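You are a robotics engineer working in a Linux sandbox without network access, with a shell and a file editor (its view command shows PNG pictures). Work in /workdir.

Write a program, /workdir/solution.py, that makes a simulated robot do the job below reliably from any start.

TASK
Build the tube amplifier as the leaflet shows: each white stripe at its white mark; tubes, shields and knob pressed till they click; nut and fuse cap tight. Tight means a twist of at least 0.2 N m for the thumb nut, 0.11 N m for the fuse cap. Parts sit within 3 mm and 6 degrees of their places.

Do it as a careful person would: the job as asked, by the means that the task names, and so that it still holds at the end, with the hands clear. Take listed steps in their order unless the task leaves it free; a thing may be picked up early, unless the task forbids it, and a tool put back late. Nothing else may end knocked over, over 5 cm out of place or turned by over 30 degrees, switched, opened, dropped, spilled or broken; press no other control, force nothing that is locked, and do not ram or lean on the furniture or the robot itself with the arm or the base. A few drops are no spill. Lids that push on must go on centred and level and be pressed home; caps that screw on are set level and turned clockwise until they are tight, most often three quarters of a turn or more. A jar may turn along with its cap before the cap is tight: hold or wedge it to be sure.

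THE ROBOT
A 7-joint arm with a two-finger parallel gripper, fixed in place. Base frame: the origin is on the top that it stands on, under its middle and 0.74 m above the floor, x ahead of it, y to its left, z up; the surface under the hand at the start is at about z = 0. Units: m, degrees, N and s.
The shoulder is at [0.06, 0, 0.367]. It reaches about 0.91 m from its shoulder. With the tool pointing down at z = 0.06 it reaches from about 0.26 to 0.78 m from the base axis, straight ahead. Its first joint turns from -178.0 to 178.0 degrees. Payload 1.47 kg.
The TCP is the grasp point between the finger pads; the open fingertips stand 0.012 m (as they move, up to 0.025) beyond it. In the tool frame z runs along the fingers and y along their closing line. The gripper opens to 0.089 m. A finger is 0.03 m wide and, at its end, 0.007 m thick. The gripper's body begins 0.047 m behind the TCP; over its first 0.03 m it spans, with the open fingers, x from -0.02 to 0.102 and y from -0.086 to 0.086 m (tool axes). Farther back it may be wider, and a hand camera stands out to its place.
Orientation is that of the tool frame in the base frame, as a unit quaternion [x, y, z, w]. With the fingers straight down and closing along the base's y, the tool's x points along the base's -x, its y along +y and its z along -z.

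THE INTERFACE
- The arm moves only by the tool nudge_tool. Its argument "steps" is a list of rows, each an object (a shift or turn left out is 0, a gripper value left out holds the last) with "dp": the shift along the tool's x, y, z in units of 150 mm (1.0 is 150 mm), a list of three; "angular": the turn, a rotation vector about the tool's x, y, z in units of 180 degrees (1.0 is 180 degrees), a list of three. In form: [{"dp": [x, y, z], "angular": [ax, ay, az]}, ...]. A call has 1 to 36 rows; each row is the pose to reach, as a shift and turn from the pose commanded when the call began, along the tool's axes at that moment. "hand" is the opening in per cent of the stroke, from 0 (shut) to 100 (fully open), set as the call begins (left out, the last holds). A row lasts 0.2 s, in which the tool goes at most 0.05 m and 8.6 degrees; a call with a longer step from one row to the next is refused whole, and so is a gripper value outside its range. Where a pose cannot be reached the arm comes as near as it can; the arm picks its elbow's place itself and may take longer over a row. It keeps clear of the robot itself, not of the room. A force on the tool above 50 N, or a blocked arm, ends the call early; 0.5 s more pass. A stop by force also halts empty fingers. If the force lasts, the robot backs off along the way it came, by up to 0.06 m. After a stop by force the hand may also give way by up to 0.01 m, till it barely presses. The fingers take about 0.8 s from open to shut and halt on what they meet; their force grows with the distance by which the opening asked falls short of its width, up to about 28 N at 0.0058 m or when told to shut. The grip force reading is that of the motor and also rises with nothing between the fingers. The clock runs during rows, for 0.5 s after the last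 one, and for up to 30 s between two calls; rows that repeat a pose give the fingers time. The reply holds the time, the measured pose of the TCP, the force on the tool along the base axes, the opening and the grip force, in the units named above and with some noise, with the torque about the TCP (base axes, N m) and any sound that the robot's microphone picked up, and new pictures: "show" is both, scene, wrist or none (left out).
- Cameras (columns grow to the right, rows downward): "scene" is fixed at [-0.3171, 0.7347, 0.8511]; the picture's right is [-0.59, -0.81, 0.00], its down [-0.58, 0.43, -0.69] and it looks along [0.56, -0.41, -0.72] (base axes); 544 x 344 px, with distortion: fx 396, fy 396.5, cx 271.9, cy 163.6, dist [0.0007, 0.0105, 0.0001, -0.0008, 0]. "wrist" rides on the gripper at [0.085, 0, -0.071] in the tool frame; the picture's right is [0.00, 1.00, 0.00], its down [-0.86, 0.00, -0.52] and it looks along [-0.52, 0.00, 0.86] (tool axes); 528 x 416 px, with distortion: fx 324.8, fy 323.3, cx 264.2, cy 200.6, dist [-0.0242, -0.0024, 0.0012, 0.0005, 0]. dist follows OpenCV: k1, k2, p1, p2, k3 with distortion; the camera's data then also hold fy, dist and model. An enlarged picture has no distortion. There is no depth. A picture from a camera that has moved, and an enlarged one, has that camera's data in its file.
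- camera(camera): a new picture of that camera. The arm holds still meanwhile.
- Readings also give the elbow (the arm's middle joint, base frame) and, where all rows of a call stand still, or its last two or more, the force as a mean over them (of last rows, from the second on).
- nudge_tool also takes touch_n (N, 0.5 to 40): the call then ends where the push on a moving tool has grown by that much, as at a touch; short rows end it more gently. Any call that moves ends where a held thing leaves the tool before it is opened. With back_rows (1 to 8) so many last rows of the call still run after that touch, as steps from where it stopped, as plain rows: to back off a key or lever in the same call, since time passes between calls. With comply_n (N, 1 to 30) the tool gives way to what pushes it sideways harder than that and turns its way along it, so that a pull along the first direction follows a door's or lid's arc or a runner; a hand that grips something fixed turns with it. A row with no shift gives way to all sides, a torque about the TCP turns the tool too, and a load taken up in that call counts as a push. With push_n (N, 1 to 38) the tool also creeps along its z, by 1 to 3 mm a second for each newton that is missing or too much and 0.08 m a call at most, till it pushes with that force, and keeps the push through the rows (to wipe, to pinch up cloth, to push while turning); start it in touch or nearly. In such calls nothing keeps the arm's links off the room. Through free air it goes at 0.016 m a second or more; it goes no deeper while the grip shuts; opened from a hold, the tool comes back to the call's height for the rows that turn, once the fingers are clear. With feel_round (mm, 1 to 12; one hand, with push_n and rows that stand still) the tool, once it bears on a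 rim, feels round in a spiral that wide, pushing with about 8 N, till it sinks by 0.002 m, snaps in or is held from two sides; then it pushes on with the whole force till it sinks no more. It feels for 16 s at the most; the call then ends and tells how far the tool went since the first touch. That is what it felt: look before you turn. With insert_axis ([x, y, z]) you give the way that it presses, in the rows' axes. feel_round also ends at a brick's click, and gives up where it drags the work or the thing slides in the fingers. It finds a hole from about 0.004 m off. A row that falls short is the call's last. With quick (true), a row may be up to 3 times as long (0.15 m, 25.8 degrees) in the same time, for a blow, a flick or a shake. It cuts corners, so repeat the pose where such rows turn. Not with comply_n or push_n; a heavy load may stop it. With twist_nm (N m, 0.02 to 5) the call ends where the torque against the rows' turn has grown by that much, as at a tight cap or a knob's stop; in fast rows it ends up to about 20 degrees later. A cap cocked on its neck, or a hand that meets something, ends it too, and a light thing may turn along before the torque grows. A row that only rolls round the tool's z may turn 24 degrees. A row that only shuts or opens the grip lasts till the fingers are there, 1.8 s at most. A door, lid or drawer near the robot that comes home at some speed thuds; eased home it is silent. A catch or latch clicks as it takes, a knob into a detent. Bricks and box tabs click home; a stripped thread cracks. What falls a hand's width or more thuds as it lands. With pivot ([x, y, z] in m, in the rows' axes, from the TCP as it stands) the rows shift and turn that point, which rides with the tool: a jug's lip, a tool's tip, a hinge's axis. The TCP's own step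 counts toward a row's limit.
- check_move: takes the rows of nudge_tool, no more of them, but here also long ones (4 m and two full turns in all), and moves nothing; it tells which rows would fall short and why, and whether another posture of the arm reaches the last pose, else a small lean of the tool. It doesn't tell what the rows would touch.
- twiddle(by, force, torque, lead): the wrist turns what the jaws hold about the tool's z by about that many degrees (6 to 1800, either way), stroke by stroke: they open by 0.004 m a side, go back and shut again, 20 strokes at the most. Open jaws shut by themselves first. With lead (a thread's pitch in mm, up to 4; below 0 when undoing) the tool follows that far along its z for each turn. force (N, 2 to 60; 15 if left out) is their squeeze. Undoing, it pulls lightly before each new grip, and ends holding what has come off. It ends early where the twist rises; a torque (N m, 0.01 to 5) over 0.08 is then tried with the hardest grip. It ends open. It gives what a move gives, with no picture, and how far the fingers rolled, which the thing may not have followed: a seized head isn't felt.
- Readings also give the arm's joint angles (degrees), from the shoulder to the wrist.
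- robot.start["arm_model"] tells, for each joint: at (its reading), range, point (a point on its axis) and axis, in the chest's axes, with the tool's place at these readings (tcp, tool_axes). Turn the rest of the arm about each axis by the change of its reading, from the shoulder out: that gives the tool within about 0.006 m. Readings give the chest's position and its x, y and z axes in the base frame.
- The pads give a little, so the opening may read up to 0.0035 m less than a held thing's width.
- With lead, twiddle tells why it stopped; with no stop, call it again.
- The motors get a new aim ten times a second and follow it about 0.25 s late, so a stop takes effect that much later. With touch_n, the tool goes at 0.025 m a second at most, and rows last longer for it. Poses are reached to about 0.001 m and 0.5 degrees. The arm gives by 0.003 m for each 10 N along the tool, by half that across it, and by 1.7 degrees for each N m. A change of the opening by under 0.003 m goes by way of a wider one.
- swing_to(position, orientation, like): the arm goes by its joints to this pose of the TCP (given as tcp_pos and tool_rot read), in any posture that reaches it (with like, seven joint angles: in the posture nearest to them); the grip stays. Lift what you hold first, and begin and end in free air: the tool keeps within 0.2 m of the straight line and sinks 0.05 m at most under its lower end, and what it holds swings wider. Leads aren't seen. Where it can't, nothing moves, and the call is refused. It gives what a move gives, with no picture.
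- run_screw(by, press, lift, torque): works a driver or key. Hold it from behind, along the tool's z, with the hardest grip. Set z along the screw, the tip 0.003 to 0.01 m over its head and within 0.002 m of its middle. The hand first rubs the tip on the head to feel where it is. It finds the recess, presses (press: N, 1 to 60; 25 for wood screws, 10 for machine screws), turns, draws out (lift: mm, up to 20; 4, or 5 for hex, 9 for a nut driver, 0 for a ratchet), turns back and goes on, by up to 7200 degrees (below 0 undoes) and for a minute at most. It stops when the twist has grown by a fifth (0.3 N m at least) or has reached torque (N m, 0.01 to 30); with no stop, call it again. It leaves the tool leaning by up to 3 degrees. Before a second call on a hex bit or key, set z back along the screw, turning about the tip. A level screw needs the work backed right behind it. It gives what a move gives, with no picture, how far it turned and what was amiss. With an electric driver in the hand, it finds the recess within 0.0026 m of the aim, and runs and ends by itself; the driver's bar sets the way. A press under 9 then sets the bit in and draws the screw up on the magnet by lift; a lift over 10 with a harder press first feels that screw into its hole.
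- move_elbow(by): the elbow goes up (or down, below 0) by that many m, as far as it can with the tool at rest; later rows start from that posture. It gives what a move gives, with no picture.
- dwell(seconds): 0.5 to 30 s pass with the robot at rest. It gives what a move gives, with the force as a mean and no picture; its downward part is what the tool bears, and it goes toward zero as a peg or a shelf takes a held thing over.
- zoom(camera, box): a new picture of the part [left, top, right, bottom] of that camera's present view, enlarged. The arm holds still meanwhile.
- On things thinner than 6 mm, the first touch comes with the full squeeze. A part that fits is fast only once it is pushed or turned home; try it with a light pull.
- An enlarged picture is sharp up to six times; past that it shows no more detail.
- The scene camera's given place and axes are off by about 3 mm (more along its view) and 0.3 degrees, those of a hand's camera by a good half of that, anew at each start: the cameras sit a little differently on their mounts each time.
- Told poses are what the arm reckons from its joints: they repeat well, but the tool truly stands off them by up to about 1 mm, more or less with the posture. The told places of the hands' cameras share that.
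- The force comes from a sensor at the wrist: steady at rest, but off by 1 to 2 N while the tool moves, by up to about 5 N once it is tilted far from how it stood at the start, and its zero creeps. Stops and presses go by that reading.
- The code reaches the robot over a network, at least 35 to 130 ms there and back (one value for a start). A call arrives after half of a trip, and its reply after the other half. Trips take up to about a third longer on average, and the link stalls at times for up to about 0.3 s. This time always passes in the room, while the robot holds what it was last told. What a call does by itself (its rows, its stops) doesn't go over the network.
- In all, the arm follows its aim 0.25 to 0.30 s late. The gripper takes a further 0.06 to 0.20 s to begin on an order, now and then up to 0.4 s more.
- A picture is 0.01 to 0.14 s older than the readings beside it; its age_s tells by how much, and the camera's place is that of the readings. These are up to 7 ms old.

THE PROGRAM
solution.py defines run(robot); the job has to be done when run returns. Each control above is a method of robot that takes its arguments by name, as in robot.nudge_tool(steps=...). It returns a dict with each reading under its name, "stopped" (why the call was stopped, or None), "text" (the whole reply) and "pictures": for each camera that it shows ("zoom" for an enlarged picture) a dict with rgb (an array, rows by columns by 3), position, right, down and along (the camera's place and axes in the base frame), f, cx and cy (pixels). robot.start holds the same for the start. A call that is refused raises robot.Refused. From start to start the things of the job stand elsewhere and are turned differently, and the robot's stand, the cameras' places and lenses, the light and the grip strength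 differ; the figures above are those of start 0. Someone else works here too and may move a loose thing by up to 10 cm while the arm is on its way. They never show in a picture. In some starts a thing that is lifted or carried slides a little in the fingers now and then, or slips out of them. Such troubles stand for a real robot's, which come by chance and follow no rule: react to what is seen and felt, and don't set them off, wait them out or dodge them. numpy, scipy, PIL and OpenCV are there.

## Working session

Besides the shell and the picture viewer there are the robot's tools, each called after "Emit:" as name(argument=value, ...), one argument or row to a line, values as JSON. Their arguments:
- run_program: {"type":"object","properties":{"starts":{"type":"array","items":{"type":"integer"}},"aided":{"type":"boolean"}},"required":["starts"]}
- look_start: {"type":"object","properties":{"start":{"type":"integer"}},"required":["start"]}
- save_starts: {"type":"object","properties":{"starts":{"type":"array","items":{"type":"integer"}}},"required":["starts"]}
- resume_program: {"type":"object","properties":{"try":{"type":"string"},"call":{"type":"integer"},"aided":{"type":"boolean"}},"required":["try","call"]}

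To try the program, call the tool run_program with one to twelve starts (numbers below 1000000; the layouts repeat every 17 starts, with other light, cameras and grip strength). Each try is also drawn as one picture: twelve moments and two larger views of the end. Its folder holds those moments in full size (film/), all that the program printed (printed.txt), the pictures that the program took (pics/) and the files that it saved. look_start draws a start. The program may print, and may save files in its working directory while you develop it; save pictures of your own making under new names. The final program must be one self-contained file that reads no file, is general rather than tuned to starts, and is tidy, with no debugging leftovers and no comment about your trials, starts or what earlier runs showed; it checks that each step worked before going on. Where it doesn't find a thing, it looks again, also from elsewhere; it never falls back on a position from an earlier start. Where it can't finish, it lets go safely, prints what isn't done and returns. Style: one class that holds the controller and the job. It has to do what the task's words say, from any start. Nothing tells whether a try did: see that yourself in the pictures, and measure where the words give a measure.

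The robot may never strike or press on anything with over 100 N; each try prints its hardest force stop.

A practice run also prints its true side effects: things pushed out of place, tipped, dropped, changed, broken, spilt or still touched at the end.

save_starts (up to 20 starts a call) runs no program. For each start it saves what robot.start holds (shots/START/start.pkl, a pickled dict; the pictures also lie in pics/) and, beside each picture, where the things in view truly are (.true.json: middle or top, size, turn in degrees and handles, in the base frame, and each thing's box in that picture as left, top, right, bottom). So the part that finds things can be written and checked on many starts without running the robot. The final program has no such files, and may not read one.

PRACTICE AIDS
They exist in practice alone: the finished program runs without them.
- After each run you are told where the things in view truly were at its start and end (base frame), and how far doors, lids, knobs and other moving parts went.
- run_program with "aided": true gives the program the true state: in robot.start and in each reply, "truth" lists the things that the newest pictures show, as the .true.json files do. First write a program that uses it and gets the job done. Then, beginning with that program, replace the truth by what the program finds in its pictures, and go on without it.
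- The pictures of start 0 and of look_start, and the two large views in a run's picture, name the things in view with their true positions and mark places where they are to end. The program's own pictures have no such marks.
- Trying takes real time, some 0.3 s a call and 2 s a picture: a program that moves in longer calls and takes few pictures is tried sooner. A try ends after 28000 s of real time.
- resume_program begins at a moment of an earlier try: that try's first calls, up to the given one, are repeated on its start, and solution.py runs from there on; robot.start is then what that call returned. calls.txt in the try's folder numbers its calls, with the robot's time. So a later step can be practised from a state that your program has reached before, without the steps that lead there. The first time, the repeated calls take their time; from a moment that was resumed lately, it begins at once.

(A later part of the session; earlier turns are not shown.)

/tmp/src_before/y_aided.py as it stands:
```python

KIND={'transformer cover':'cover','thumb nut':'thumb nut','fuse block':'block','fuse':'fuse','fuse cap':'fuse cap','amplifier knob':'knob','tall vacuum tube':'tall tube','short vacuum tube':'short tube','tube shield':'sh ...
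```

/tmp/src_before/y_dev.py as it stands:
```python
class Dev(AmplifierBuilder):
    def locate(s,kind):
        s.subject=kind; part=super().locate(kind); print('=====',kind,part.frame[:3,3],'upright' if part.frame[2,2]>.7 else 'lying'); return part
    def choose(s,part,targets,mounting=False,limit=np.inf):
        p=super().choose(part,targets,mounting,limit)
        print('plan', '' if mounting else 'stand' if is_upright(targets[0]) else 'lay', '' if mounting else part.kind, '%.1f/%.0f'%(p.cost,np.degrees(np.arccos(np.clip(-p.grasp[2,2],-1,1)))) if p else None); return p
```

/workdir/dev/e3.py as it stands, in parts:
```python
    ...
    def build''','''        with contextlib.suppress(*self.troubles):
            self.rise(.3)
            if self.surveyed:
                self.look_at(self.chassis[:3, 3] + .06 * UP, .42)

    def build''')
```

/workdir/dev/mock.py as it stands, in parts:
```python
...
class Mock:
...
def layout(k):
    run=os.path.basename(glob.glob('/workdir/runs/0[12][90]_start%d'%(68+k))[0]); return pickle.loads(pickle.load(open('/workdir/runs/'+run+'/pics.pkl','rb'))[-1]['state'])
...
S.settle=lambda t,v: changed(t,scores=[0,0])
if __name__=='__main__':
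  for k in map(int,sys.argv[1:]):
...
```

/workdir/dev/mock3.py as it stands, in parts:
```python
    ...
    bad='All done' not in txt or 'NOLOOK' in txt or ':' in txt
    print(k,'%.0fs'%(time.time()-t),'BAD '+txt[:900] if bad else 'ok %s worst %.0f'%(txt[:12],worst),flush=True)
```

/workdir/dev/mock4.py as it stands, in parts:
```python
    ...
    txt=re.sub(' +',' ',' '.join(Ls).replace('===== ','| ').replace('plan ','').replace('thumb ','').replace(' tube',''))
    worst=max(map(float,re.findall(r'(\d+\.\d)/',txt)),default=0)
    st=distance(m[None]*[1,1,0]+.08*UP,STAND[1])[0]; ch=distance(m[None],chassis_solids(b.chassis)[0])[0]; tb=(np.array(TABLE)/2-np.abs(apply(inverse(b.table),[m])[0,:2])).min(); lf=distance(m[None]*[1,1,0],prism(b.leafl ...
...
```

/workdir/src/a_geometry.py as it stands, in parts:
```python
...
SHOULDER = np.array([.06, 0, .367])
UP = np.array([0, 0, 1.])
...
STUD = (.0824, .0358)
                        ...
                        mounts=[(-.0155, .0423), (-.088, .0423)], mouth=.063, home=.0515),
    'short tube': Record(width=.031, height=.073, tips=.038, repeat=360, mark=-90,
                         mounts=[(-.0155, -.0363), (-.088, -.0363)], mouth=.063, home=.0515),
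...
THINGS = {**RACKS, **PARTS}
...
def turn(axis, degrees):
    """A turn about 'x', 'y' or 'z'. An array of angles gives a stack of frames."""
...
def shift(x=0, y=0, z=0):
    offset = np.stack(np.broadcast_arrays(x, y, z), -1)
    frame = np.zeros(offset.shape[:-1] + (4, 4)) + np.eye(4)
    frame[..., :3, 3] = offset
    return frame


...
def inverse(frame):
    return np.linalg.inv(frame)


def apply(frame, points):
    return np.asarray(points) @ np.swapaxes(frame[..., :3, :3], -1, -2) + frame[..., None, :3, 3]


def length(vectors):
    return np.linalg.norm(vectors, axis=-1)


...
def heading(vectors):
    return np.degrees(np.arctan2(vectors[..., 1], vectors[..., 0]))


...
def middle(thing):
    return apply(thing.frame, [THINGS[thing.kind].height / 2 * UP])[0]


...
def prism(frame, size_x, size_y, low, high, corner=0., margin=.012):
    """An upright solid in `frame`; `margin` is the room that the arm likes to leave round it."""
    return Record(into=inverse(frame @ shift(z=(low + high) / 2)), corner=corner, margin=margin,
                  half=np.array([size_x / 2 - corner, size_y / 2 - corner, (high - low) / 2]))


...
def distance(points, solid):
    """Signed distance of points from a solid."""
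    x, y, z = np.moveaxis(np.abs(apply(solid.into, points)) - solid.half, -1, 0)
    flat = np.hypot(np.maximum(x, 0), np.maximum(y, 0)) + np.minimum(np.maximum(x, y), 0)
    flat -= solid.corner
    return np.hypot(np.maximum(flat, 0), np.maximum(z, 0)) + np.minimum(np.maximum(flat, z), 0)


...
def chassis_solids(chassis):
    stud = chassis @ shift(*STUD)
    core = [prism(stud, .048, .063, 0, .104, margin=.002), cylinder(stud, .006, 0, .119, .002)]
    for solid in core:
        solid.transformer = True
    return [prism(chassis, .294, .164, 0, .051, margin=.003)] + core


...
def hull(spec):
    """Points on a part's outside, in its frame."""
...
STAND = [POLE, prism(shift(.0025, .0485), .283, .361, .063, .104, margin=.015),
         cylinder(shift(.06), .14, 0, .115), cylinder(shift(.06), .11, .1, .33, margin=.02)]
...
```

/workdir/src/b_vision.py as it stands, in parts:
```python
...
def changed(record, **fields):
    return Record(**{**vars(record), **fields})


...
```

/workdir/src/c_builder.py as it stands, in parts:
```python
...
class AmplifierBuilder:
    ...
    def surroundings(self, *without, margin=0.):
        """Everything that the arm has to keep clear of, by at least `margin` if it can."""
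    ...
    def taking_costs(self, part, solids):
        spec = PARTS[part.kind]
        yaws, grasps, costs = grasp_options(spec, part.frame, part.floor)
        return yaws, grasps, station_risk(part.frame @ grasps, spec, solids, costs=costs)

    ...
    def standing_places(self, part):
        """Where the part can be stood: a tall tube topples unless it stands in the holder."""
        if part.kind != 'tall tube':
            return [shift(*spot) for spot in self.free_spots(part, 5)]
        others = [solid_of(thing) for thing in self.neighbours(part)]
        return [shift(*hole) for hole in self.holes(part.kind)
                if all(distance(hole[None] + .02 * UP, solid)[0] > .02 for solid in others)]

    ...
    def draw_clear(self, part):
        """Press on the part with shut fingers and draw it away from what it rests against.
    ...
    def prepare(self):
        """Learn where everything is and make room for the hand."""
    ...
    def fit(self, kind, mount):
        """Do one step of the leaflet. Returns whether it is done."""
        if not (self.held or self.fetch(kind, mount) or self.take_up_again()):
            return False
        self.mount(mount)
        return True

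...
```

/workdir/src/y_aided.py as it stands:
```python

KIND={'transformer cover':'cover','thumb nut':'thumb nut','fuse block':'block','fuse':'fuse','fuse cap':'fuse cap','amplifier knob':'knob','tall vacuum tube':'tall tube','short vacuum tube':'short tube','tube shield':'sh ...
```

Emit:
run_program(
  starts=[204,206,207,208,210,211,213,214],
  aided=true,
)

```text
start 204: the program ran to its end; ended at 821 s after 567 calls; force stops 0; side effects: none; picture: runs/039_start204/film.png
truly, at the start (base frame, m): amplifier chassis middle [0.233, 0.184, 0.06], turned -87.0 degrees; transformer cover middle [0.38, -0.014, 0.029], turned 85.0 degrees; tall vacuum tube middle [0.339, 0.482, 0.056], turned -97.0 degrees; tall vacuum tube middle [0.157, 0.433, 0.017], turned 83.0 degrees; short vacuum tube middle [0.312, 0.417, 0.042], turned -87.0 degrees; short vacuum tube middle [0.132, 0.564, 0.037], turned -153.0 degrees; tube shield middle [0.342, 0.583, 0.039], turned 93.0 degrees; tube shield middle [0.457, 0.631, 0.039], turned -105.0 degrees; thumb nut middle [0.28, -0.239, 0.007], turned 95.0 degrees; fuse cap middle [0.256, -0.15, 0.013], turned -167.0 degrees; amplifier knob middle [0.282, -0.012, 0.009], turned 125.0 degrees; leaflet middle [0.545, 0.209, 0.133], turned -91.0 degrees; fuse block middle [0.249, -0.096, 0.007], turned -88.0 degrees
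truly, at the end (base frame, m): amplifier chassis middle [0.233, 0.184, 0.06], turned -87.0 degrees; transformer cover middle [0.274, 0.104, 0.079], turned 93.0 degrees; tall vacuum tube middle [0.274, 0.203, 0.102], turned -88.0 degrees; tall vacuum tube middle [0.27, 0.274, 0.102], turned -86.0 degrees; short vacuum tube middle [0.196, 0.198, 0.088], turned -85.0 degrees; short vacuum tube middle [0.192, 0.27, 0.088], turned -89.0 degrees; tube shield middle [0.192, 0.27, 0.089], turned -174.0 degrees; tube shield middle [0.196, 0.198, 0.089], turned 64.0 degrees; thumb nut middle [0.274, 0.104, 0.115], turned 0.0 degrees; fuse cap middle [0.19, 0.136, 0.075], turned -50.0 degrees; amplifier knob middle [0.193, 0.078, 0.062], turned -86.0 degrees; tube holder middle [0.293, 0.463, 0.009], turned -112.0 degrees; leaflet middle [0.545, 0.209, 0.133], turned -91.0 degrees
All done.
cpu 67 MB 430 calls 567 pics 108 robot time 820.9

start 206: the program ran to its end; ended at 949 s after 633 calls; force stops 0; side effects: none; picture: runs/039_start206/film.png
truly, at the start (base frame, m): amplifier chassis middle [0.231, -0.11, 0.06], turned -130.0 degrees; transformer cover middle [0.406, -0.151, 0.029], turned -50.0 degrees; tall vacuum tube middle [0.571, 0.194, 0.017], turned -95.0 degrees; tall vacuum tube middle [0.337, 0.167, 0.017], turned 57.0 degrees; short vacuum tube middle [0.473, -0.085, 0.037], turned 62.0 degrees; short vacuum tube middle [0.299, 0.123, 0.037], turned 139.0 degrees; tube shield middle [0.622, 0.057, 0.039], turned -149.0 degrees; tube shield middle [0.453, 0.205, 0.039], turned 51.0 degrees; fuse cap middle [0.214, -0.352, 0.013], turned 50.0 degrees; amplifier knob middle [-0.022, -0.347, 0.009], turned 81.0 degrees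; leaflet middle [0.504, -0.268, 0.133], turned -135.0 degrees; tube holder middle [0.474, 0.056, 0.009], turned -133.0 degrees
truly, at the end (base frame, m): amplifier chassis middle [0.247, -0.118, 0.06], turned -121.0 degrees; transformer cover middle [0.235, -0.207, 0.079], turned 58.0 degrees; tall vacuum tube middle [0.291, -0.126, 0.102], turned -122.0 degrees; tall vacuum tube middle [0.328, -0.064, 0.102], turned -121.0 degrees; short vacuum tube middle [0.224, -0.086, 0.088], turned -122.0 degrees; short vacuum tube middle [0.261, -0.024, 0.088], turned -121.0 degrees; tube shield middle [0.224, -0.086, 0.089], turned -121.0 degrees; tube shield middle [0.261, -0.024, 0.089], turned 10.0 degrees; thumb nut middle [0.235, -0.207, 0.115], turned -29.0 degrees; fuse cap middle [0.184, -0.134, 0.075], turned 79.0 degrees; amplifier knob middle [0.154, -0.183, 0.062], turned -121.0 degrees; leaflet middle [0.504, -0.268, 0.133], turned -135.0 degrees; tube holder middle [0.474, 0.057, 0.009], turned -133.0 degrees
All done.
cpu 69 MB 418 calls 633 pics 123 robot time 948.7

start 207: the program ran to its end; ended at 1109 s after 777 calls; force stops 0; side effects: none; picture: runs/039_start207/film.png
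truly, at the start (base frame, m): amplifier chassis middle [0.259, -0.105, 0.06], turned -142.0 degrees; transformer cover middle [0.13, -0.333, 0.029], turned -139.0 degrees; tall vacuum tube middle [0.64, -0.049, 0.017], turned -151.0 degrees; tall vacuum tube middle [0.409, 0.087, 0.056], turned -177.0 degrees; short vacuum tube middle [0.516, -0.038, 0.037], turned 109.0 degrees; short vacuum tube middle [0.558, 0.217, 0.037], turned 7.0 degrees; tube shield middle [0.296, 0.184, 0.039], turned 37.0 degrees; tube shield middle [0.465, 0.253, 0.039], turned -88.0 degrees; thumb nut middle [0.406, -0.16, 0.007], turned -6.0 degrees; fuse cap middle [0.227, -0.398, 0.013], turned 28.0 degrees; tube holder middle [0.455, 0.068, 0.009], turned -157.0 degrees
truly, at the end (base frame, m): amplifier chassis middle [0.267, -0.111, 0.06], turned -136.0 degrees; transformer cover middle [0.232, -0.193, 0.079], turned -136.0 degrees; tall vacuum tube middle [0.359, -0.08, 0.102], turned -136.0 degrees; tall vacuum tube middle [0.307, -0.13, 0.102], turned -136.0 degrees; short vacuum tube middle [0.254, -0.073, 0.088], turned -137.0 degrees; short vacuum tube middle [0.306, -0.024, 0.088], turned -136.0 degrees; tube shield middle [0.254, -0.073, 0.089], turned 31.0 degrees; tube shield middle [0.306, -0.024, 0.089], turned -125.0 degrees; thumb nut middle [0.232, -0.193, 0.115], turned -62.0 degrees; fuse cap middle [0.202, -0.109, 0.075], turned 168.0 degrees; amplifier knob middle [0.16, -0.149, 0.062], turned -137.0 degrees; leaflet middle [0.483, -0.302, 0.133], turned -137.0 degrees; tube holder middle [0.455, 0.068, 0.009], turned -157.0 degrees
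knob: it slipped out of the fingers
All done.
cpu 100 MB 454 calls 777 pics 164 robot time 1108.9

start 208: the program ran to its end; ended at 820 s after 563 calls; force stops 0; side effects: none; picture: runs/039_start208/film.png
truly, at the start (base frame, m): amplifier chassis middle [0.255, 0.085, 0.06], turned -97.0 degrees; transformer cover middle [0.249, -0.284, 0.029], turned 113.0 degrees; tall vacuum tube middle [0.34, 0.37, 0.056], turned -74.0 degrees; tall vacuum tube middle [0.271, 0.299, 0.056], turned -109.0 degrees; short vacuum tube middle [0.341, 0.3, 0.042], turned -64.0 degrees; short vacuum tube middle [0.212, 0.524, 0.037], turned -96.0 degrees; tube shield middle [0.169, 0.334, 0.039], turned 80.0 degrees; tube shield middle [0.245, 0.457, 0.039], turned -4.0 degrees; thumb nut middle [0.258, -0.109, 0.007], turned -155.0 degrees; fuse cap middle [0.313, -0.107, 0.013], turned 124.0 degrees; amplifier knob middle [0.447, -0.181, 0.009], turned 53.0 degrees; leaflet middle [0.516, 0.184, 0.133], turned -92.0 degrees; fuse block middle [0.313, -0.179, 0.007], turned -76.0 degrees
truly, at the end (base frame, m): amplifier chassis middle [0.273, 0.085, 0.06], turned -87.0 degrees; transformer cover middle [0.313, 0.005, 0.079], turned 92.0 degrees; tall vacuum tube middle [0.311, 0.175, 0.102], turned -86.0 degrees; tall vacuum tube middle [0.314, 0.103, 0.102], turned -88.0 degrees; short vacuum tube middle [0.233, 0.172, 0.088], turned -88.0 degrees; short vacuum tube middle [0.237, 0.1, 0.088], turned -87.0 degrees; tube shield middle [0.233, 0.172, 0.089], turned 52.0 degrees; tube shield middle [0.237, 0.1, 0.089], turned -51.0 degrees; thumb nut middle [0.313, 0.005, 0.115], turned -130.0 degrees; fuse cap middle [0.229, 0.037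, 0.075], turned 172.0 degrees; amplifier knob middle [0.232, -0.021, 0.062], turned -89.0 degrees; leaflet middle [0.516, 0.184, 0.133], turned -92.0 degrees; tube holder middle [0.305, 0.334, 0.009], turned -89.0 degrees
All done.
cpu 60 MB 465 calls 563 pics 106 robot time 820.3

start 210: the program ran to its end; ended at 893 s after 620 calls; force stops 0; side effects: none; picture: runs/039_start210/film.png
truly, at the start (base frame, m): amplifier chassis middle [0.295, -0.067, 0.06], turned -144.0 degrees; transformer cover middle [0.169, -0.446, 0.029], turned -36.0 degrees; tall vacuum tube middle [0.574, 0.093, 0.017], turned 137.0 degrees; tall vacuum tube middle [0.431, 0.189, 0.056], turned -146.0 degrees; short vacuum tube middle [0.598, 0.029, 0.037], turned 80.0 degrees; short vacuum tube middle [0.472, 0.246, 0.042], turned -136.0 degrees; tube shield middle [0.703, 0.053, 0.039], turned -45.0 degrees; tube shield middle [0.643, 0.172, 0.039], turned -42.0 degrees; fuse cap middle [0.136, -0.321, 0.013], turned 5.0 degrees; tube holder middle [0.48, 0.197, 0.009], turned -126.0 degrees; leaflet middle [0.477, -0.216, 0.133], turned -133.0 degrees
truly, at the end (base frame, m): amplifier chassis middle [0.306, -0.08, 0.06], turned -135.0 degrees; transformer cover middle [0.273, -0.163, 0.079], turned -136.0 degrees; tall vacuum tube middle [0.398, -0.048, 0.102], turned -136.0 degrees; tall vacuum tube middle [0.347, -0.098, 0.102], turned -135.0 degrees; short vacuum tube middle [0.343, 0.008, 0.088], turned -133.0 degrees; short vacuum tube middle [0.292, -0.043, 0.088], turned -134.0 degrees; tube shield middle [0.343, 0.008, 0.089], turned -150.0 degrees; tube shield middle [0.292, -0.043, 0.089], turned -77.0 degrees; thumb nut middle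 [0.273, -0.163, 0.115], turned 160.0 degrees; fuse cap middle [0.241, -0.08, 0.075], turned 67.0 degrees; amplifier knob middle [0.199, -0.121, 0.062], turned -136.0 degrees; leaflet middle [0.477, -0.216, 0.133], turned -133.0 degrees; fuse block middle [0.109, -0.171, 0.007], turned -109.0 degrees
knob: the fingers did not close on it
All done.
cpu 71 MB 415 calls 620 pics 126 robot time 893.4

start 211: the program ran to its end; ended at 799 s after 560 calls; force stops 0; side effects: none; picture: runs/039_start211/film.png
truly, at the start (base frame, m): amplifier chassis middle [0.27, 0.06, 0.06], turned -90.0 degrees; transformer cover middle [0.384, -0.17, 0.029], turned 167.0 degrees; tall vacuum tube middle [0.387, 0.323, 0.056], turned -75.0 degrees; tall vacuum tube middle [0.209, 0.283, 0.017], turned 6.0 degrees; short vacuum tube middle [0.388, 0.253, 0.042], turned -65.0 degrees; short vacuum tube middle [0.078, 0.478, 0.037], turned 68.0 degrees; tube shield middle [0.232, 0.387, 0.039], turned -169.0 degrees; tube shield middle [0.147, 0.36, 0.039], turned 57.0 degrees; fuse cap middle [0.429, -0.084, 0.013], turned 139.0 degrees; amplifier knob middle [0.374, -0.336, 0.009], turned -159.0 degrees; tube holder middle [0.352, 0.288, 0.009], turned -90.0 degrees
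truly, at the end (base frame, m): amplifier chassis middle [0.28, 0.062, 0.06], turned -85.0 degrees; transformer cover middle [0.323, -0.016, 0.079], turned -85.0 degrees; tall vacuum tube middle [0.32, 0.081, 0.102], turned -84.0 degrees; tall vacuum tube middle [0.313, 0.153, 0.102], turned -85.0 degrees; short vacuum tube middle [0.236, 0.146, 0.088], turned -86.0 degrees; short vacuum tube middle [0.242, 0.074, 0.088], turned -86.0 degrees; tube shield middle [0.242, 0.074, 0.089], turned 146.0 degrees; tube shield middle [0.236, 0.146, 0.089], turned 12.0 degrees; thumb nut middle [0.323, -0.017, 0.115], turned 145.0 degrees; fuse cap middle [0.238, 0.012, 0.075], turned -30.0 degrees; amplifier knob middle [0.243, -0.046, 0.062], turned -89.0 degrees; leaflet middle [0.559, 0.08, 0.133], turned -90.0 degrees; tube holder middle [0.353, 0.288, 0.009], turned -90.0 degrees
All done.
cpu 61 MB 462 calls 560 pics 111 robot time 799.0

start 213: the program ran to its end; ended at 1056 s after 720 calls; force stops 0; side effects: none; picture: runs/039_start213/film.png
truly, at the start (base frame, m): amplifier chassis middle [0.24, -0.116, 0.06], turned -130.0 degrees; transformer cover middle [0.11, -0.368, 0.029], turned 25.0 degrees; tall vacuum tube middle [0.597, -0.112, 0.017], turned -26.0 degrees; tall vacuum tube middle [0.43, 0.069, 0.056], turned 174.0 degrees; short vacuum tube middle [0.45, -0.106, 0.037], turned -30.0 degrees; short vacuum tube middle [0.498, 0.086, 0.042], turned -176.0 degrees; tube shield middle [0.249, 0.113, 0.039], turned 114.0 degrees; tube shield middle [0.57, 0.154, 0.039], turned 163.0 degrees; thumb nut middle [0.249, -0.293, 0.007], turned 77.0 degrees; fuse cap middle [0.084, -0.246, 0.013], turned 97.0 degrees;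 leaflet middle [0.432, -0.342, 0.133], turned -136.0 degrees; fuse block middle [0.004, -0.322, 0.007], turned -106.0 degrees
truly, at the end (base frame, m): amplifier chassis middle [0.247, -0.12, 0.06], turned -125.0 degrees; transformer cover middle [0.23, -0.207, 0.079], turned 55.0 degrees; tall vacuum tube middle [0.332, -0.072, 0.102], turned -125.0 degrees; tall vacuum tube middle [0.291, -0.131, 0.102], turned -124.0 degrees; short vacuum tube middle [0.268, -0.027, 0.088], turned -126.0 degrees; short vacuum tube middle [0.227, -0.086, 0.088], turned -125.0 degrees; tube shield middle [0.227, -0.086, 0.089], turned 69.0 degrees; tube shield middle [0.268, -0.027, 0.089], turned 142.0 degrees; thumb nut middle [0.229, -0.207, 0.115], turned 126.0 degrees; fuse cap middle [0.183, -0.131, 0.075], turned 149.0 degrees; amplifier knob middle [0.15, -0.178, 0.062], turned -126.0 degrees; leaflet middle [0.432, -0.342, 0.133], turned -136.0 degrees; tube holder middle [0.473, 0.043, 0.009], turned -166.0 degrees
fuse cap: it does not catch the thread
knob: the fingers did not close on it
All done.
cpu 81 MB 489 calls 720 pics 139 robot time 1055.6

start 214: the program ran to its end; ended at 1113 s after 752 calls; force stops 0; side effects: none; picture: runs/039_start214/film.png
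truly, at the start (base frame, m): amplifier chassis middle [0.027, -0.238, 0.06], turned 172.0 degrees; transformer cover middle [-0.237, -0.376, 0.029], turned 7.0 degrees; tall vacuum tube middle [0.345, -0.364, 0.056], turned -164.0 degrees; tall vacuum tube middle [0.31, -0.119, 0.017], turned -101.0 degrees; short vacuum tube middle [0.21, -0.328, 0.015], turned 146.0 degrees; short vacuum tube middle [0.459, -0.114, 0.037], turned -85.0 degrees; tube shield middle [0.465, -0.291, 0.039], turned 49.0 degrees; tube shield middle [0.392, -0.485, 0.039], turned -83.0 degrees; thumb nut middle [0.004, -0.407, 0.007], turned 76.0 degrees; fuse cap middle [-0.277, -0.246, 0.013], turned 90.0 degrees; amplifier knob middle [-0.083, -0.407, 0.009], turned -120.0 degrees; leaflet middle [0.113, -0.557, 0.133], turned -179.0 degrees
truly, at the end (base frame, m): amplifier chassis middle [0.027, -0.237, 0.06], turned 172.0 degrees; transformer cover middle [-0.059, -0.262, 0.079], turned -9.0 degrees; tall vacuum tube middle [0.037, -0.281, 0.102], turned 173.0 degrees; tall vacuum tube middle [0.109, -0.291, 0.102], turned 174.0 degrees; short vacuum tube middle [0.119, -0.214, 0.088], turned 173.0 degrees; short vacuum tube middle [0.048, -0.204, 0.088], turned 173.0 degrees; tube shield middle [0.119, -0.214, 0.089], turned -152.0 degrees; tube shield middle [0.048, -0.204, 0.089], turned 174.0 degrees; thumb nut middle [-0.059, -0.262, 0.115], turned 79.0 degrees; fuse cap middle [-0.012, -0.186, 0.075], turned 139.0 degrees; amplifier knob middle [-0.07, -0.178, 0.062], turned 172.0 degrees; leaflet middle [0.113, -0.557, 0.133], turned -179.0 degrees; fuse block middle [-0.242, -0.183, 0.007], turned -151.0 degrees
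shield: it slipped out of the fingers
shield: it slipped out of the fingers
All done.
cpu 102 MB 439 calls 752 pics 153 robot time 1112.7
```

```bash
cd /workdir; f=runs/039_start211/log.txt; n=$(grep -n "===== knob" $f | head -1 | cut -d: -f1); sed -n "$((n-5)),$((n+38))p" $f | cut -c1-170; echo; f=runs/039_start213/log.txt; n=$(grep -n "does not catch" $f | head -1 | cut -d: -f1); sed -n "$((n-18)),$((n+22))p" $f | cut -c1-210
```

```text
309 look_at/travel/swing 0  t489 p 314.0 -282.8 100.2 F 0.2 0.4 -0.5 Mz 0.01 o70.0 q -45 12 -3 148 2 20 146 
310 measure/look_at/travel 2  t490 p 359.7 -334.7 99.8 F -0.3 0.1 -1.0 Mz 0.01 o70.0 q -47 21 -1 133 0 26 146 
311 locate/inspect/measure zoom
measure knob [0.59   0.6155] like 0.84 moved [0.6 0.6 0. ] axis [0. 0. 1.]
measure stripe -69.4 1.39
===== knob [ 0.3737 -0.3353  0.    ] upright
312 choose/has_posture/ask check ['every row is in reach']
313 choose/has_posture/ask check ['every row is in reach']
plan   6.2/25
314 take/travel 1 {'hand': 48.31} t492 p 358.5 -335.0 113.9 F 0.0 -0.2 -0.6 Mz 0.0 o42.8 q -47 19 -1 133 1 28 146 
315 take/travel/swing 0  t495 p 329.8 -343.5 114.0 F 0.0 -0.4 -1.3 Mz 0.02 o42.8 q -59 17 2 138 58 27 59 
316 take/check_place zoom
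check_place knob [0.5293 0.5201] like 0.75 moved [-0.4 -0.8  0. ] axis [0. 0. 1.]
317 require_reach/can_follow/ask check ['every row is in reach']
318 take/grasp 3  t496 p 356.4 -339.1 59.1 F -0.3 -0.4 -1.0 Mz 0.02 o42.8 q -59 28 6 133 69 21 51 
319 take/grasp 6 {'touch_n': 5} t498 p 368.0 -337.1 32.9 F 0.1 -0.6 -0.9 Mz 0.03 o42.8 q -59 34 9 130 74 18 45 
320 take/grasp/fingers 1 {'hand': 0.0} t500 p 367.8 -337.2 32.8 F -0.2 -0.5 -0.5 Mz 0.02 o31.6 q -59 34 9 130 74 18 46 
321 take/lift 5  t502 p 369.1 -337.6 67.3 F -0.1 -0.4 -1.3 Mz 0.03 o31.6 q -57 27 6 132 68 20 53 
322 take/lift 2  t503 p 367.8 -336.1 122.9 F 0.0 -0.6 -1.5 Mz 0.04 o31.6 q -54 17 2 136 58 26 65 
323 mount/bring/travel 3  t505 p 341.4 -308.1 196.0 F 0.1 -0.5 -1.5 Mz 0.02 o31.6 q -52 -1 -2 146 45 32 77 
324 bring/travel/swing 0  t506 p 335.0 -77.9 196.5 F -0.2 -0.3 -1.0 Mz 0.01 o31.6 q -29 -14 -2 156 28 53 44 
325 mount/bring/travel 3  t507 p 243.7 -52.9 156.9 F -0.5 -0.6 -0.8 Mz -0.01 o31.6 q -33 -27 -5 174 26 49 38 
326 mount/bring/check_grip zoom
check_grip knob [ 0.   0.  -0.5] [-0.  0. -0.]
327 mount/bring camera
check_chassis 0.24 [ 1.8 -1.2] 0.20
328 require_reach/can_follow/ask check ['every row is in reach']
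329 mount/bring/approach 2  t509 p 242.4 -51.8 112.7 F 0.0 -0.2 -0.9 Mz 0.02 o31.6 q -27 -13 -7 174 36 37 29 
330 mount/bring/approach 1 {'touch_n': 6} t510 p 244.0 -52.7 103.5 F -0.2 -0.1 -0.8 Mz 0.01 o31.6 q -25 -9 -7 174 40 34 25 
331 press_home/lower/lower 11 {'touch_n': 4} t512 p 243.1 -52.1 94.8 F -0.1 -0.7 -0.8 Mz 0.01 o31.6 q -24 -6 -7 173 43 33 22 ['stopped in row 7: the force on the tool cha
height knob 9.5 False [-0.2 -0.5]
332 mount/press_home/press_home 3 {'push_n': 8, 'feel_round': 3} t514 p 242.5 -52.6 85.6 F -1.2 -0.7 0.0 Mz -0.01 o31.1 q -23 -2 -7 172 47 31 18 ['the tool went since the
height knob 0.3 True [ 0.3 -1.1]
333 mount/let_go/fingers 1 {'hand': 48.43} t516 p 242.6 -52.6 85.5 F -0.1 -0.3 -0.7 Mz 0.0 o43.7 q -23 -2 -7 172 47 31 18 
334 mount/let_go 4  t517 p 241.7 -52.0 155.7 F 0.1 0.1 -0.7 Mz 0.01 o43.7 q -32 -27 -6 174 25 49 38 
335 seat_error/look_at/travel 7 {'hand': 78.65} t519 p 262.9 -78.4 168.6 F -0.2 0.3 -0.4 Mz 0.03 o69.7 q -24 -12 5 157 -1 58 26 
336 mount/seat_error camera
check_chassis 0.42 [-0.   0.2] -0.18
337 mount/seat_error zoom
judge_seat edges 0.56
judge_seat stripe -3.4 1.37
seat_error knob True -3.4 az -50
338 measure/look_at/travel 2 {'hand': 78.65} t520 p 261.9 -78.6 208.8 F -0.7 0.2 -0.2 Mz 0.02 o69.7 q -24 -18 5 155 -1 67 25 
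339 look_at/travel/swing 0  t522 p 415.4 297.0 208.6 F 0.1 0.0 -0.6 Mz 0.0 o69.7 q 40 8 0 128 0 44 85 

301 take/lift 2  t478 p 84.3 -249.7 127.3 F 0.1 -0.2 0.2 Mz -0.02 o25.2 q -80 -4 -4 160 -2 41 -2 
302 mount/bring/travel 3  t480 p 91.0 -313.1 206.7 F 0.1 0.1 -0.2 Mz -0.01 o25.2 q -79 -6 -5 144 -2 58 -2 
303 bring/travel/swing 0  t481 p 254.6 -203.5 207.0 F -0.1 0.2 0.0 Mz -0.01 o25.2 q -43 -13 -1 150 -3 58 -7 
304 mount/bring/travel 3  t482 p 187.2 -133.4 167.0 F 0.3 0.1 0.3 Mz -0.01 o25.2 q -43 -28 -1 171 -4 53 -6 
305 mount/bring/check_grip zoom
check_grip fuse cap [ 0.5  0.  -2.8] [ 0.  -1.6  0. ]
306 mount/bring camera
check_chassis 0.45 [0.2 0.5] 0.07
307 require_reach/can_follow/ask check ['every row is in reach']
308 mount/bring/approach 2  t484 p 185.1 -131.6 120.0 F -0.1 0.3 -0.2 Mz 0.0 o25.2 q -43 -18 -2 174 -5 37 -6 
309 mount/bring/approach 1 {'touch_n': 6} t485 p 184.9 -131.3 111.2 F 0.4 0.1 -0.1 Mz 0.0 o25.2 q -43 -15 -2 175 -5 34 -6 
310 press_home/lower/lower 9 {'touch_n': 4} t487 p 185.5 -131.9 104.8 F -0.3 0.1 0.3 Mz -0.02 o25.2 q -43 -13 -2 175 -6 32 -5 ['stopped in row 6: the force on the tool changed by as much a']
height fuse cap 7.7 False [0.  0.6]
311 free_turn/can_follow/ask check ['every row is in reach']
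312 free_turn/can_follow/ask check ['every row is in reach']
313 mount/screw/roll 7 {'comply_n': 2, 'twist_nm': 0.16} t489 p 184.4 -132.8 105.2 F 0.0 0.0 -0.1 Mz -0.02 o25.2 q -47 -14 -6 176 13 30 25 
314 mount/screw/resists_a_pull 1  t490 p 184.4 -132.6 107.1 F 0.4 0.1 -0.1 Mz -0.01 o25.2 q -48 -15 -6 176 13 31 25 
315 mount/screw/resists_a_pull 1  t491 p 184.1 -132.6 106.1 F 0.2 0.0 -0.1 Mz -0.01 o25.2 q -48 -14 -6 176 13 31 25 
fuse cap: it does not catch the thread
316 recover/rise 3  t492 p 184.1 -132.2 151.4 F 0.0 0.0 -0.1 Mz 0.0 o25.2 q -51 -30 -4 176 8 46 29 
317 mount/bring/travel 3  t493 p 252.5 -205.0 204.5 F 0.2 -0.2 -0.2 Mz 0.0 o25.2 q -49 -16 -4 154 9 54 32 
318 bring/travel/swing 0  t495 p 253.8 -203.7 204.6 F 0.2 0.1 -0.1 Mz -0.01 o25.2 q -44 -14 0 152 -3 56 -7 
319 mount/bring/travel 3  t496 p 184.8 -131.3 163.0 F 0.0 0.2 -0.1 Mz -0.01 o25.2 q -44 -30 -1 173 -3 51 -7 
320 mount/bring/check_grip zoom
check_grip fuse cap [0. 0. 0.] [ 0. -0.  0.]
321 mount/bring camera
check_chassis 0.45 [0.  0.2] -0.09
322 require_reach/can_follow/ask check ['every row is in reach']
323 mount/bring/approach 2  t498 p 185.2 -131.8 121.4 F 0.1 0.1 0.0 Mz 0.0 o25.2 q -44 -18 -1 174 -4 38 -6 
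324 mount/bring/approach 1 {'touch_n': 6} t499 p 185.5 -131.4 110.8 F 0.4 0.2 0.2 Mz 0.0 o25.2 q -44 -14 -1 174 -5 34 -6 
325 press_home/lower/lower 8 {'touch_n': 4} t500 p 185.0 -132.3 103.6 F 0.4 0.3 0.2 Mz -0.01 o25.2 q -44 -12 -1 174 -5 32 -5 ['stopped in row 6: the force on the tool changed by as much a']
height fuse cap 6.5 False [0.5 0.2]
326 free_turn/can_follow/ask check ['every row is in reach']
327 free_turn/can_follow/ask check ['every row is in reach']
328 mount/screw/roll 7 {'comply_n': 2, 'twist_nm': 0.16} t503 p 183.5 -133.4 103.2 F 1.3 -0.7 -4.4 Mz 0.01 o25.2 q -48 -14 -6 176 15 29 23 
329 mount/screw/resists_a_pull 1  t504 p 183.5 -133.3 103.2 F 1.7 -2.0 -8.0 Mz -0.03 o25.2 q -48 -14 -6 176 15 29 23 
330 mount/screw/resists_a_pull 1  t504 p 183.5 -133.3 103.2 F 1.9 -1.9 -8.8 Mz -0.03 o25.2 q -48 -14 -6 176 15 29 23 
331 mount/screw/fingers 1 {'hand': 38.2} t506 p 183.6 -133.4 103.2 F 0.2 0.2 -0.1 Mz -0.01 o33.5 q -48 -14 -6 176 15 29 23 
332 mount/screw 5 {'quick': True} t508 p 185.7 -131.2 104.4 F 0.0 0.4 -0.1 Mz 0.0 o33.5 q -40 -14 0 177 -19 30 -23 
333 mount/screw/fingers 1 {'hand': 0.0} t509 p 185.7 -131.3 104.4 F -0.2 -0.7 0.1 Mz -0.01 o25.2 q -40 -14 0 177 -19 30 -23 
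334 mount/screw/roll 11 {'comply_n': 2, 'twist_nm': 0.16} t512 p 183.6 -133.4 104.2 F -2.3 -2.3 0.1 Mz 0.02 o25.2 q -46 -14 -8 177 13 29 24 
```

```bash
cd /workdir; for s in 210 213; do f=runs/039_start$s/log.txt; n=$(grep -n "did not close" $f | head -1 | cut -d: -f1); sed -n "$((n-10)),$((n+1))p" $f | cut -c1-170; grep -E "===== knob" $f; done; grep -c leant runs/039*/log.txt; grep -h "^tight" runs/039*/log.txt | cut -c1-12 | tr '\n' ' '
```

```text
310 take/travel 1 {'hand': 48.31} t500 p 155.5 -259.5 118.2 F 0.1 0.1 0.0 Mz -0.01 o42.4 q -61 -1 -9 158 0 35 155 
311 take/travel/swing 0  t502 p 124.9 -273.9 118.2 F 0.1 -0.2 0.2 Mz -0.01 o42.4 q -78 -3 -5 162 31 30 43 
312 take/check_place zoom
check_place knob [0.5475 0.6036] like 0.79 moved [-0.8 -0.3  0. ] axis [0. 0. 1.]
313 require_reach/can_follow/ask check ['every row is in reach']
314 take/grasp 3  t504 p 140.7 -267.1 59.7 F 0.2 -0.3 -0.3 Mz 0.0 o42.4 q -75 12 0 158 53 20 28 
315 take/grasp 6 {'touch_n': 5} t506 p 145.9 -262.8 32.6 F 0.0 -0.1 -0.1 Mz -0.01 o42.4 q -80 20 7 156 63 15 18 
316 take/grasp/fingers 1 {'hand': 0.0} t507 p 146.2 -262.3 32.3 F -0.1 -0.2 0.0 Mz -0.01 o0.0 q -80 20 8 156 64 15 18 
317 take/grasp/fingers 1 {'hand': 48.31} t509 p 146.2 -262.3 32.3 F 0.0 -0.1 0.1 Mz -0.02 o42.4 q -80 20 8 156 64 15 18 
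318 take/grasp 5  t510 p 124.7 -273.9 118.5 F 0.2 -0.4 -0.2 Mz 0.0 o42.4 q -78 -3 -5 162 31 30 43 
knob: the fingers did not close on it
319 recover/rise 6  t512 p 125.6 -274.4 220.0 F 0.1 -0.2 -0.1 Mz -0.01 o42.4 q -82 -24 -5 159 17 52 58 
===== knob [ 0.1509 -0.2616  0.    ] upright
===== knob [ 0.1057 -0.2368  0.    ] upright
396 take/travel/swing 0  t615 p -72.8 -205.6 249.9 F 0.4 0.2 -0.3 Mz -0.01 o42.4 q -120 -34 -3 159 -2 63 0 
397 set_aside/take/travel 4  t616 p -72.8 -205.3 119.4 F 0.2 0.3 -0.2 Mz -0.02 o42.4 q -117 -9 -6 167 -2 30 0 
398 set_aside/take/check_place zoom
check_place knob [0.5559 0.4105] like 0.75 moved [-0.5 -1.   0. ] axis [0. 0. 1.]
399 require_reach/can_follow/ask check ['every row is in reach']
400 set_aside/take/grasp 3  t618 p -68.9 -199.8 59.3 F 0.3 0.2 0.0 Mz -0.02 o42.4 q -116 8 -6 168 3 12 -3 
401 set_aside/take/grasp 6 {'touch_n': 5} t620 p -67.0 -195.7 30.4 F 0.1 0.2 -0.6 Mz -0.01 o42.4 q -120 17 -1 167 8 4 -6 
402 take/grasp/fingers 1 {'hand': 0.0} t621 p -67.0 -195.6 30.4 F -0.1 0.2 -0.1 Mz -0.02 o0.0 q -120 17 -1 167 8 4 -6 
403 take/grasp/fingers 1 {'hand': 48.31} t622 p -67.0 -195.6 30.4 F 0.3 -0.1 -0.5 Mz -0.01 o42.4 q -120 17 -1 167 8 4 -6 
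404 set_aside/take/grasp 5  t624 p -72.1 -205.6 119.7 F -0.1 0.3 -0.2 Mz -0.02 o42.4 q -114 -9 -10 167 -4 30 2 
knob: the fingers did not close on it
405 recover/rise 6  t626 p -72.2 -205.5 219.7 F 0.1 0.3 -0.3 Mz -0.02 o42.4 q -118 -30 -5 162 -4 56 2 
===== knob [-0.0652 -0.1933  0.    ] upright
===== knob [-0.0828 -0.2703  0.    ] upright
runs/039_start204/log.txt:0
runs/039_start206/log.txt:0
runs/039_start207/log.txt:0
runs/039_start208/log.txt:0
runs/039_start210/log.txt:0
runs/039_start211/log.txt:0
runs/039_start213/log.txt:0
runs/039_start214/log.txt:0
tight 0.271  tight 0.152  tight 0.25 [ tight 0.287  tight 0.251  tight 0.181  tight 0.27 [ tight 0.049  tight 0.2 [- tight 0.247  tight 0.21 [ tight 0.27 [ tight 0.219  tight 0.29 [ tight 0.19 [ tight 0.28 [ tight 0.169  
```

```bash
cd /workdir; dev/mk.sh y_aided.py y_dev.py; cat > dev/t4.py <<'E'
import sys; sys.path[:0]=['/workdir','/workdir/dev']
import mock
from mock import *
np.set_printoptions(precision=3,suppress=True,linewidth=200)
for k in range(17):
    st=mock.layout(k); T=inverse(st['table']); c=T@st['chassis']; l=T@st['leaflet']
    body=chassis_solids(st['chassis'])[0]
    g=np.array([(x,y,.03) for x in np.linspace(-.139,.144,40) for y in np.linspace(-.132,.229,40)])
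    gap=distance(g,body).min()
    ms=[distance(apply(st['chassis'],[(*m,.08)]),STAND[1])[0]*1000 for m in ((.0468,-.0465),(.1053,-.0465),(-.0155,-.0363),(-.088,-.0363))]
    print(k,'robot',T[:2,3],'sh',apply(T,[SHOULDER])[0,:2],'yaw %.0f'%heading(T[:3,0]),'| chassis',c[:2,3],'%.0f'%heading(c[:3,0]),'| leaflet',l[:2,3],'%.0f'%heading(l[:3,0]),'gap %.0f'%(gap*1000),np.round(ms))
E
python3 dev/t4.py
```

```text
2188 /workdir/solution.py
0 robot [ 0.214 -0.263] sh [ 0.214 -0.203] yaw 90 | chassis [ 0.03 -0.03] 3 | leaflet [0.005 0.282] -1 gap 5 [45. 48. 52. 63.]
1 robot [ 0.211 -0.258] sh [ 0.168 -0.216] yaw 135 | chassis [-0.01  -0.015] -4 | leaflet [-0.101  0.229] 4 gap 19 [118.  74. 172. 227.]
2 robot [ 0.12 -0.26] sh [ 0.077 -0.218] yaw 136 | chassis [ 0.03 -0.02] 6 | leaflet [-0.057  0.283] 1 gap -21 [ 21.  29.  69. 116.]
3 robot [ 0.109 -0.267] sh [ 0.066 -0.225] yaw 135 | chassis [-0.   -0.01] -7 | leaflet [-0.019  0.288] -2 gap -21 [ 49.   4. 105. 162.]
4 robot [ 0.11  -0.255] sh [ 0.11  -0.195] yaw 90 | chassis [0.025 0.   ] -7 | leaflet [-0.074  0.261] -2 gap 12 [59. 52. 77. 86.]
5 robot [ 0.206 -0.279] sh [ 0.163 -0.237] yaw 135 | chassis [0.045 0.02 ] 9 | leaflet [-0.033  0.265] 2 gap 44 [116.  85. 161. 203.]
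6 robot [ 0.217 -0.269] sh [ 0.175 -0.226] yaw 134 | chassis [ 0.06 -0.01] -10 | leaflet [0.041 0.224] 1 gap -8 [ 86.  38. 142. 201.]
7 robot [ 0.06  -0.276] sh [ 0.061 -0.216] yaw 89 | chassis [ 0.005 -0.005] -1 | leaflet [-0.01   0.284] -1 gap 44 [80. 80. 90. 90.]
8 robot [ 0.207 -0.269] sh [ 0.165 -0.225] yaw 134 | chassis [ 0.035 -0.04 ] 4 | leaflet [-0.013  0.295] -1 gap -11 [ 74.  37. 122. 169.]
9 robot [ 0.103 -0.278] sh [ 0.062 -0.235] yaw 134 | chassis [ 0.02  -0.025] 4 | leaflet [0.049 0.27 ] -2 gap -19 [ 30.  35.  78. 125.]
10 robot [ 0.057 -0.268] sh [-0.003 -0.268] yaw 180 | chassis [ 0.03 -0.03] -8 | leaflet [-0.056  0.289] 1 gap 5 [53. 45. 72. 82.]
11 robot [ 0.212 -0.259] sh [ 0.212 -0.199] yaw 90 | chassis [ 0.025 -0.02 ] -4 | leaflet [0.012 0.297] 0 gap 3 [45. 41. 60. 81.]
12 robot [ 0.209 -0.223] sh [ 0.166 -0.181] yaw 135 | chassis [-0.005  0.05 ] 10 | leaflet [-0.033  0.282] -1 gap 49 [135. 102. 179. 221.]
13 robot [ 0.156 -0.263] sh [ 0.114 -0.221] yaw 135 | chassis [ 0.005 -0.03 ] 9 | leaflet [-0.023  0.295] -0 gap -17 [ 63.  28. 108. 150.]
14 robot [ 0.16  -0.266] sh [ 0.117 -0.224] yaw 136 | chassis [0.    0.035] 1 | leaflet [-0.033  0.283] -0 gap 26 [114.  74. 165. 217.]
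15 robot [-0.097 -0.261] sh [-0.054 -0.219] yaw 45 | chassis [0.015 0.04 ] 22 | leaflet [0.018 0.295] -1 gap -13 [173. 227. 120.  53.]
16 robot [ 0.27  -0.217] sh [ 0.27  -0.157] yaw 90 | chassis [-0.025  0.   ] 1 | leaflet [0.033 0.289] -0 gap -8 [ 33.  28.  89. 157.]
```

```bash
cd /workdir; cat > dev/mock5.py <<'E'
import sys; sys.path[:0]=['/workdir','/workdir/dev']
import mock
from mock import *
L=[mock.layout(k) for k in range(17)]
FAR=max(length((middle(t)-SHOULDER)[:2]) for st in L for t in st['loose'])
LEFT=('holder','tall tube','short tube','shield')
MOUNTS=((.0468,-.0465),(.1053,-.0465),(-.0155,-.0363),(-.088,-.0363))
def mixed(seed):
    r=np.random.default_rng(seed); k=seed%17
    for it in range(100000):
        if it%200==0:
            st=copy.deepcopy(L[k]); st['chassis']=st['table']@shift(r.uniform(-.03,.06),r.uniform(-.045,.05))@turn('z',r.uniform(-11,11))
            st['leaflet']=st['table']@inverse(L[(k+it//200)%17]['table'])@L[(k+it//200)%17]['leaflet']
            ms=[distance(apply(st['chassis'],[(*m,.08)]),STAND[1])[0]*1000 for m in MOUNTS]
            good=min(ms)>0 and distance(apply(st['chassis'],[(x,.082,0) for x in (-.147,0,.147)]),prism(st['leaflet'],.42,.19,-1,1)).min()>.01
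        if not good: continue
        i,j=r.integers(17,size=2); things=[]
        for src,left in ((i,True),(j,False)):
            D=st['table']@shift(*r.normal(size=2)*.008)@inverse(L[src]['table'])
            things+=[changed(t,frame=D@t.frame) for t in L[src]['loose'] if (t.kind in LEFT)==left]
        if len(things)!=13: continue
        body=chassis_solids(st['chassis'])[0]; ok=True
        for t in things:
            pts=apply(t.frame,hull(THINGS[t.kind])); m=middle(t)
            ok&=distance(pts,body).min()>.012 and length((m-SHOULDER)[:2])<FAR and length(m[:2])>.15
            ok&=distance(m[None]*[1,1,0]+.08*UP,STAND[1])[0]>(0 if t.kind in('fuse','block') else .02 if t.kind=='holder' else .04)
            ok&=distance(pts*[1,1,0],prism(st['leaflet'],.42,.19,-1,1)).min()>.002
            ok&=all(length((m-middle(o))[:2])>.06 for o in things if (o.kind in LEFT)!=(t.kind in LEFT))
            if not ok: break
        if ok: st['loose']=things; print('mix',k,i,j,*np.round(ms).astype(int),'.'); return st
class M3(M):
    def survey(s):
        mock.layout=lambda k: mixed(s.k); super().survey(); s.c0=s.chassis
for k in map(int,sys.argv[1:]) if __name__=='__main__' else []:
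    r=Mock(k%17); b=M3(r); b.k=k; r.b=b; t=time.time(); f=io.StringIO()
    b.persist=lambda name,step,*a: once(b,name,step,*a)
    def once(b,name,step,*a):
        try: return step(*a)
        except RuntimeError as e: print(name+':',e); return False
    with contextlib.redirect_stdout(f): b.build()
    Ls=[l for l in f.getvalue().split('\n') if not l.startswith(('[','height','stroke','stock','rack','twist','tight'))]
    txt=' '.join((l.split('[')[0] if l[:3]=='===' else l).replace('===== ','| ') for l in Ls)
    txt=txt.replace('thumb ','').replace(' tube','').replace('fuse cap','cap').replace('plan ',''); txt=re.sub(' +',' ',txt)
    worst=max(map(float,re.findall(r'(\d+\.\d)/',txt)),default=0)
    bad='All done' not in txt or 'NOLOOK' in txt or ':' in txt
    print(k,'%.0fs'%(time.time()-t),'drag %.0f'%heading((inverse(b.c0)@b.chassis)[:3,0]),'BAD '+txt[:600] if bad else 'ok %s worst %.0f'%(txt[:txt.find(' .')],worst)+(txt if worst>15 else ''),flush=True)
E
export OMP_NUM_THREADS=1 OPENBLAS_NUM_THREADS=1; timeout 570 python3 dev/mock5.py $(seq 0 2 200) > /tmp/m1 2>&1 & timeout 570 python3 dev/mock5.py $(seq 1 2 200) > /tmp/m2 2>&1; wait; cat /tmp/m1 /tmp/m2 | cut -c1-420
```

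```text
0 19s drag -0 ok mix 0 1 0 46 35 67 94 worst 12
2 17s drag 11 ok mix 2 6 6 50 15 97 143 worst 5
4 17s drag 11 ok mix 4 2 13 77 88 76 63 worst 5
6 16s drag 0 ok mix 6 11 6 112 70 165 218 worst 6
8 18s drag 0 ok mix 8 14 4 163 119 216 270 worst 5
10 16s drag -0 ok mix 10 1 4 70 78 73 64 worst 5
12 17s drag 0 ok mix 12 12 4 133 87 188 245 worst 7
14 15s drag -0 ok mix 14 12 12 50 22 99 147 worst 9
16 18s drag 9 ok mix 16 7 16 16 7 54 122 worst 6
18 16s drag -0 ok mix 1 1 0 134 89 188 244 worst 8
20 18s drag 9 ok mix 3 15 11 59 12 115 174 worst 5
22 8s drag 0 BAD mix 5 15 5 113 66 169 228 . | cover 1.1/16 | nut None stand nut None None stand nut None None stand nut None None stand nut None None stand nut None None stand nut None None stand nut None None stand nut None None stand nut None None stand nut None None stand nut None nut: there is no way to take it Not done: nut, fuse, cap, knob, tall, tall, short, short, shield, shield 
24 14s drag 0 ok mix 7 7 13 80 83 87 84 worst 10
26 21s drag 11 ok mix 9 15 9 36 7 93 151 worst 8
28 16s drag -0 ok mix 11 14 16 113 119 116 111 worst 6
30 21s drag 9 ok mix 13 2 6 91 43 147 206 worst 5
32 20s drag 11 ok mix 15 15 2 102 141 67 19 worst 5
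34 30s drag 0 ok mix 0 5 7 106 100 127 167 worst 6
36 18s drag 9 ok mix 2 15 6 62 29 108 152 worst 5
38 16s drag 7 ok mix 4 15 3 47 52 52 46 worst 10
40 21s drag 0 ok mix 6 12 4 167 134 211 252 worst 5
42 17s drag 0 ok mix 8 15 6 98 64 143 186 worst 5
44 19s drag -0 ok mix 10 1 16 67 65 80 85 worst 5
46 16s drag 0 ok mix 12 14 4 109 61 165 224 worst 7
48 18s drag -0 ok mix 14 0 11 94 52 146 198 worst 5
50 19s drag 0 ok mix 16 4 16 62 63 72 112 worst 5
52 13s drag 0 ok mix 1 4 4 110 69 161 212 worst 6
54 19s drag 9 ok mix 3 14 9 67 20 124 182 worst 5
56 17s drag 0 ok mix 5 10 12 78 45 122 163 worst 8
58 16s drag 0 ok mix 7 1 7 119 115 135 140 worst 8
60 17s drag -0 ok mix 9 4 6 75 101 99 147 worst 4
62 18s drag 0 ok mix 11 3 4 100 106 103 104 worst 8
1 17s drag 9 ok mix 1 7 10 72 29 124 177 worst 8
3 19s drag 11 ok mix 3 11 9 56 20 103 148 worst 5
5 17s drag -0 ok mix 5 4 16 125 85 176 227 worst 4
7 17s drag -0 ok mix 7 6 15 131 138 134 125 worst 4
9 19s drag 11 ok mix 9 11 13 21 57 65 113 worst 4
11 24s drag 0 ok mix 11 16 4 73 75 82 117 worst 7
13 20s drag 0 ok mix 13 16 4 80 72 126 170 worst 5
15 17s drag 0 ok mix 15 15 6 151 190 118 69 worst 4
17 16s drag -0 ok mix 0 0 0 44 45 53 57 worst 11
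19 17s drag 0 ok mix 2 2 7 81 52 136 192 worst 5
21 15s drag 9 ok mix 4 7 16 81 86 86 80 worst 5
23 21s drag 0 ok mix 6 2 10 161 126 206 249 worst 9
25 15s drag 0 ok mix 8 6 1 106 61 160 216 worst 7
27 16s drag 0 ok mix 10 0 15 68 60 87 98 worst 4
29 17s drag 0 ok mix 12 6 4 115 74 166 217 worst 7
31 16s drag 11 ok mix 14 1 8 26 2 76 124 worst 9
33 18s drag 0 ok mix 16 4 4 43 53 60 117 worst 9
35 17s drag 0 ok mix 1 1 16 121 87 166 208 worst 7
37 21s drag 0 ok mix 3 5 14 46 40 103 162 worst 6
39 24s drag -0 ok mix 5 5 5 127 80 183 241 worst 12
41 19s drag -0 ok mix 7 1 15 108 100 126 135 worst 5
43 17s drag 11 ok mix 9 4 7 13 2 70 129 worst 12
45 19s drag -0 ok mix 11 4 6 79 85 83 88 worst 6
47 20s drag 0 ok mix 13 3 15 80 47 131 183 worst 7
49 18s drag -0 ok mix 15 15 10 116 156 82 33 worst 5
51 15s drag -0 ok mix 0 2 10 52 47 68 78 worst 8
53 15s drag -0 ok mix 2 1 10 94 49 148 203 worst 13
55 15s drag -0 ok mix 4 10 16 97 91 114 122 worst 6
57 17s drag -0 ok mix 6 15 16 112 78 158 201 worst 5
59 20s drag 0 ok mix 8 13 6 136 89 191 249 worst 6
61 21s drag -0 ok mix 10 2 11 121 125 127 122 worst 4
```

```bash
cd /workdir; cat > dev/t5.py <<'E'
import sys; sys.path[:0]=['/workdir','/workdir/dev']
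from mock5 import *
k=22; r=Mock(k%17); b=M3(r); b.k=k; r.b=b; b.prepare(); b.fit('cover',STUD)
nut=[t for t in b.loose if t.kind=='thumb nut'][0]; m=middle(nut)
print(m,'stand',distance(m[None]*[1,1,0]+.08*UP,STAND[1]),'chassis',distance(m[None],chassis_solids(b.chassis)[0]), apply(inverse(b.chassis),[m]))
y,g,c=b.taking_costs(nut,b.surroundings(nut)); print(c.min(0))
for i in range(3):
    print(b.draw_clear(nut), middle(nut)); y,g,c=b.taking_costs(nut,b.surroundings(nut)); print(c.min(0))
E
python3 dev/t5.py
```

```text
mix 5 15 5 113 66 169 228 .
===== cover [ 0.13721681 -0.39332618  0.        ] upright
plan   1.1/16
height cover -2.0 False [-0.  0.]
[0.21421681 0.02167382 0.007     ] stand [0.07021681] chassis [0.02781194] [[ 0.05368699 -0.10981194  0.007     ]]
[inf inf inf inf inf inf inf inf inf inf inf inf inf]
False [0.21421681 0.02167382 0.007     ]
[inf inf inf inf inf inf inf inf inf inf inf inf inf]
False [0.21421681 0.02167382 0.007     ]
[inf inf inf inf inf inf inf inf inf inf inf inf inf]
False [0.21421681 0.02167382 0.007     ]
[inf inf inf inf inf inf inf inf inf inf inf inf inf]
```

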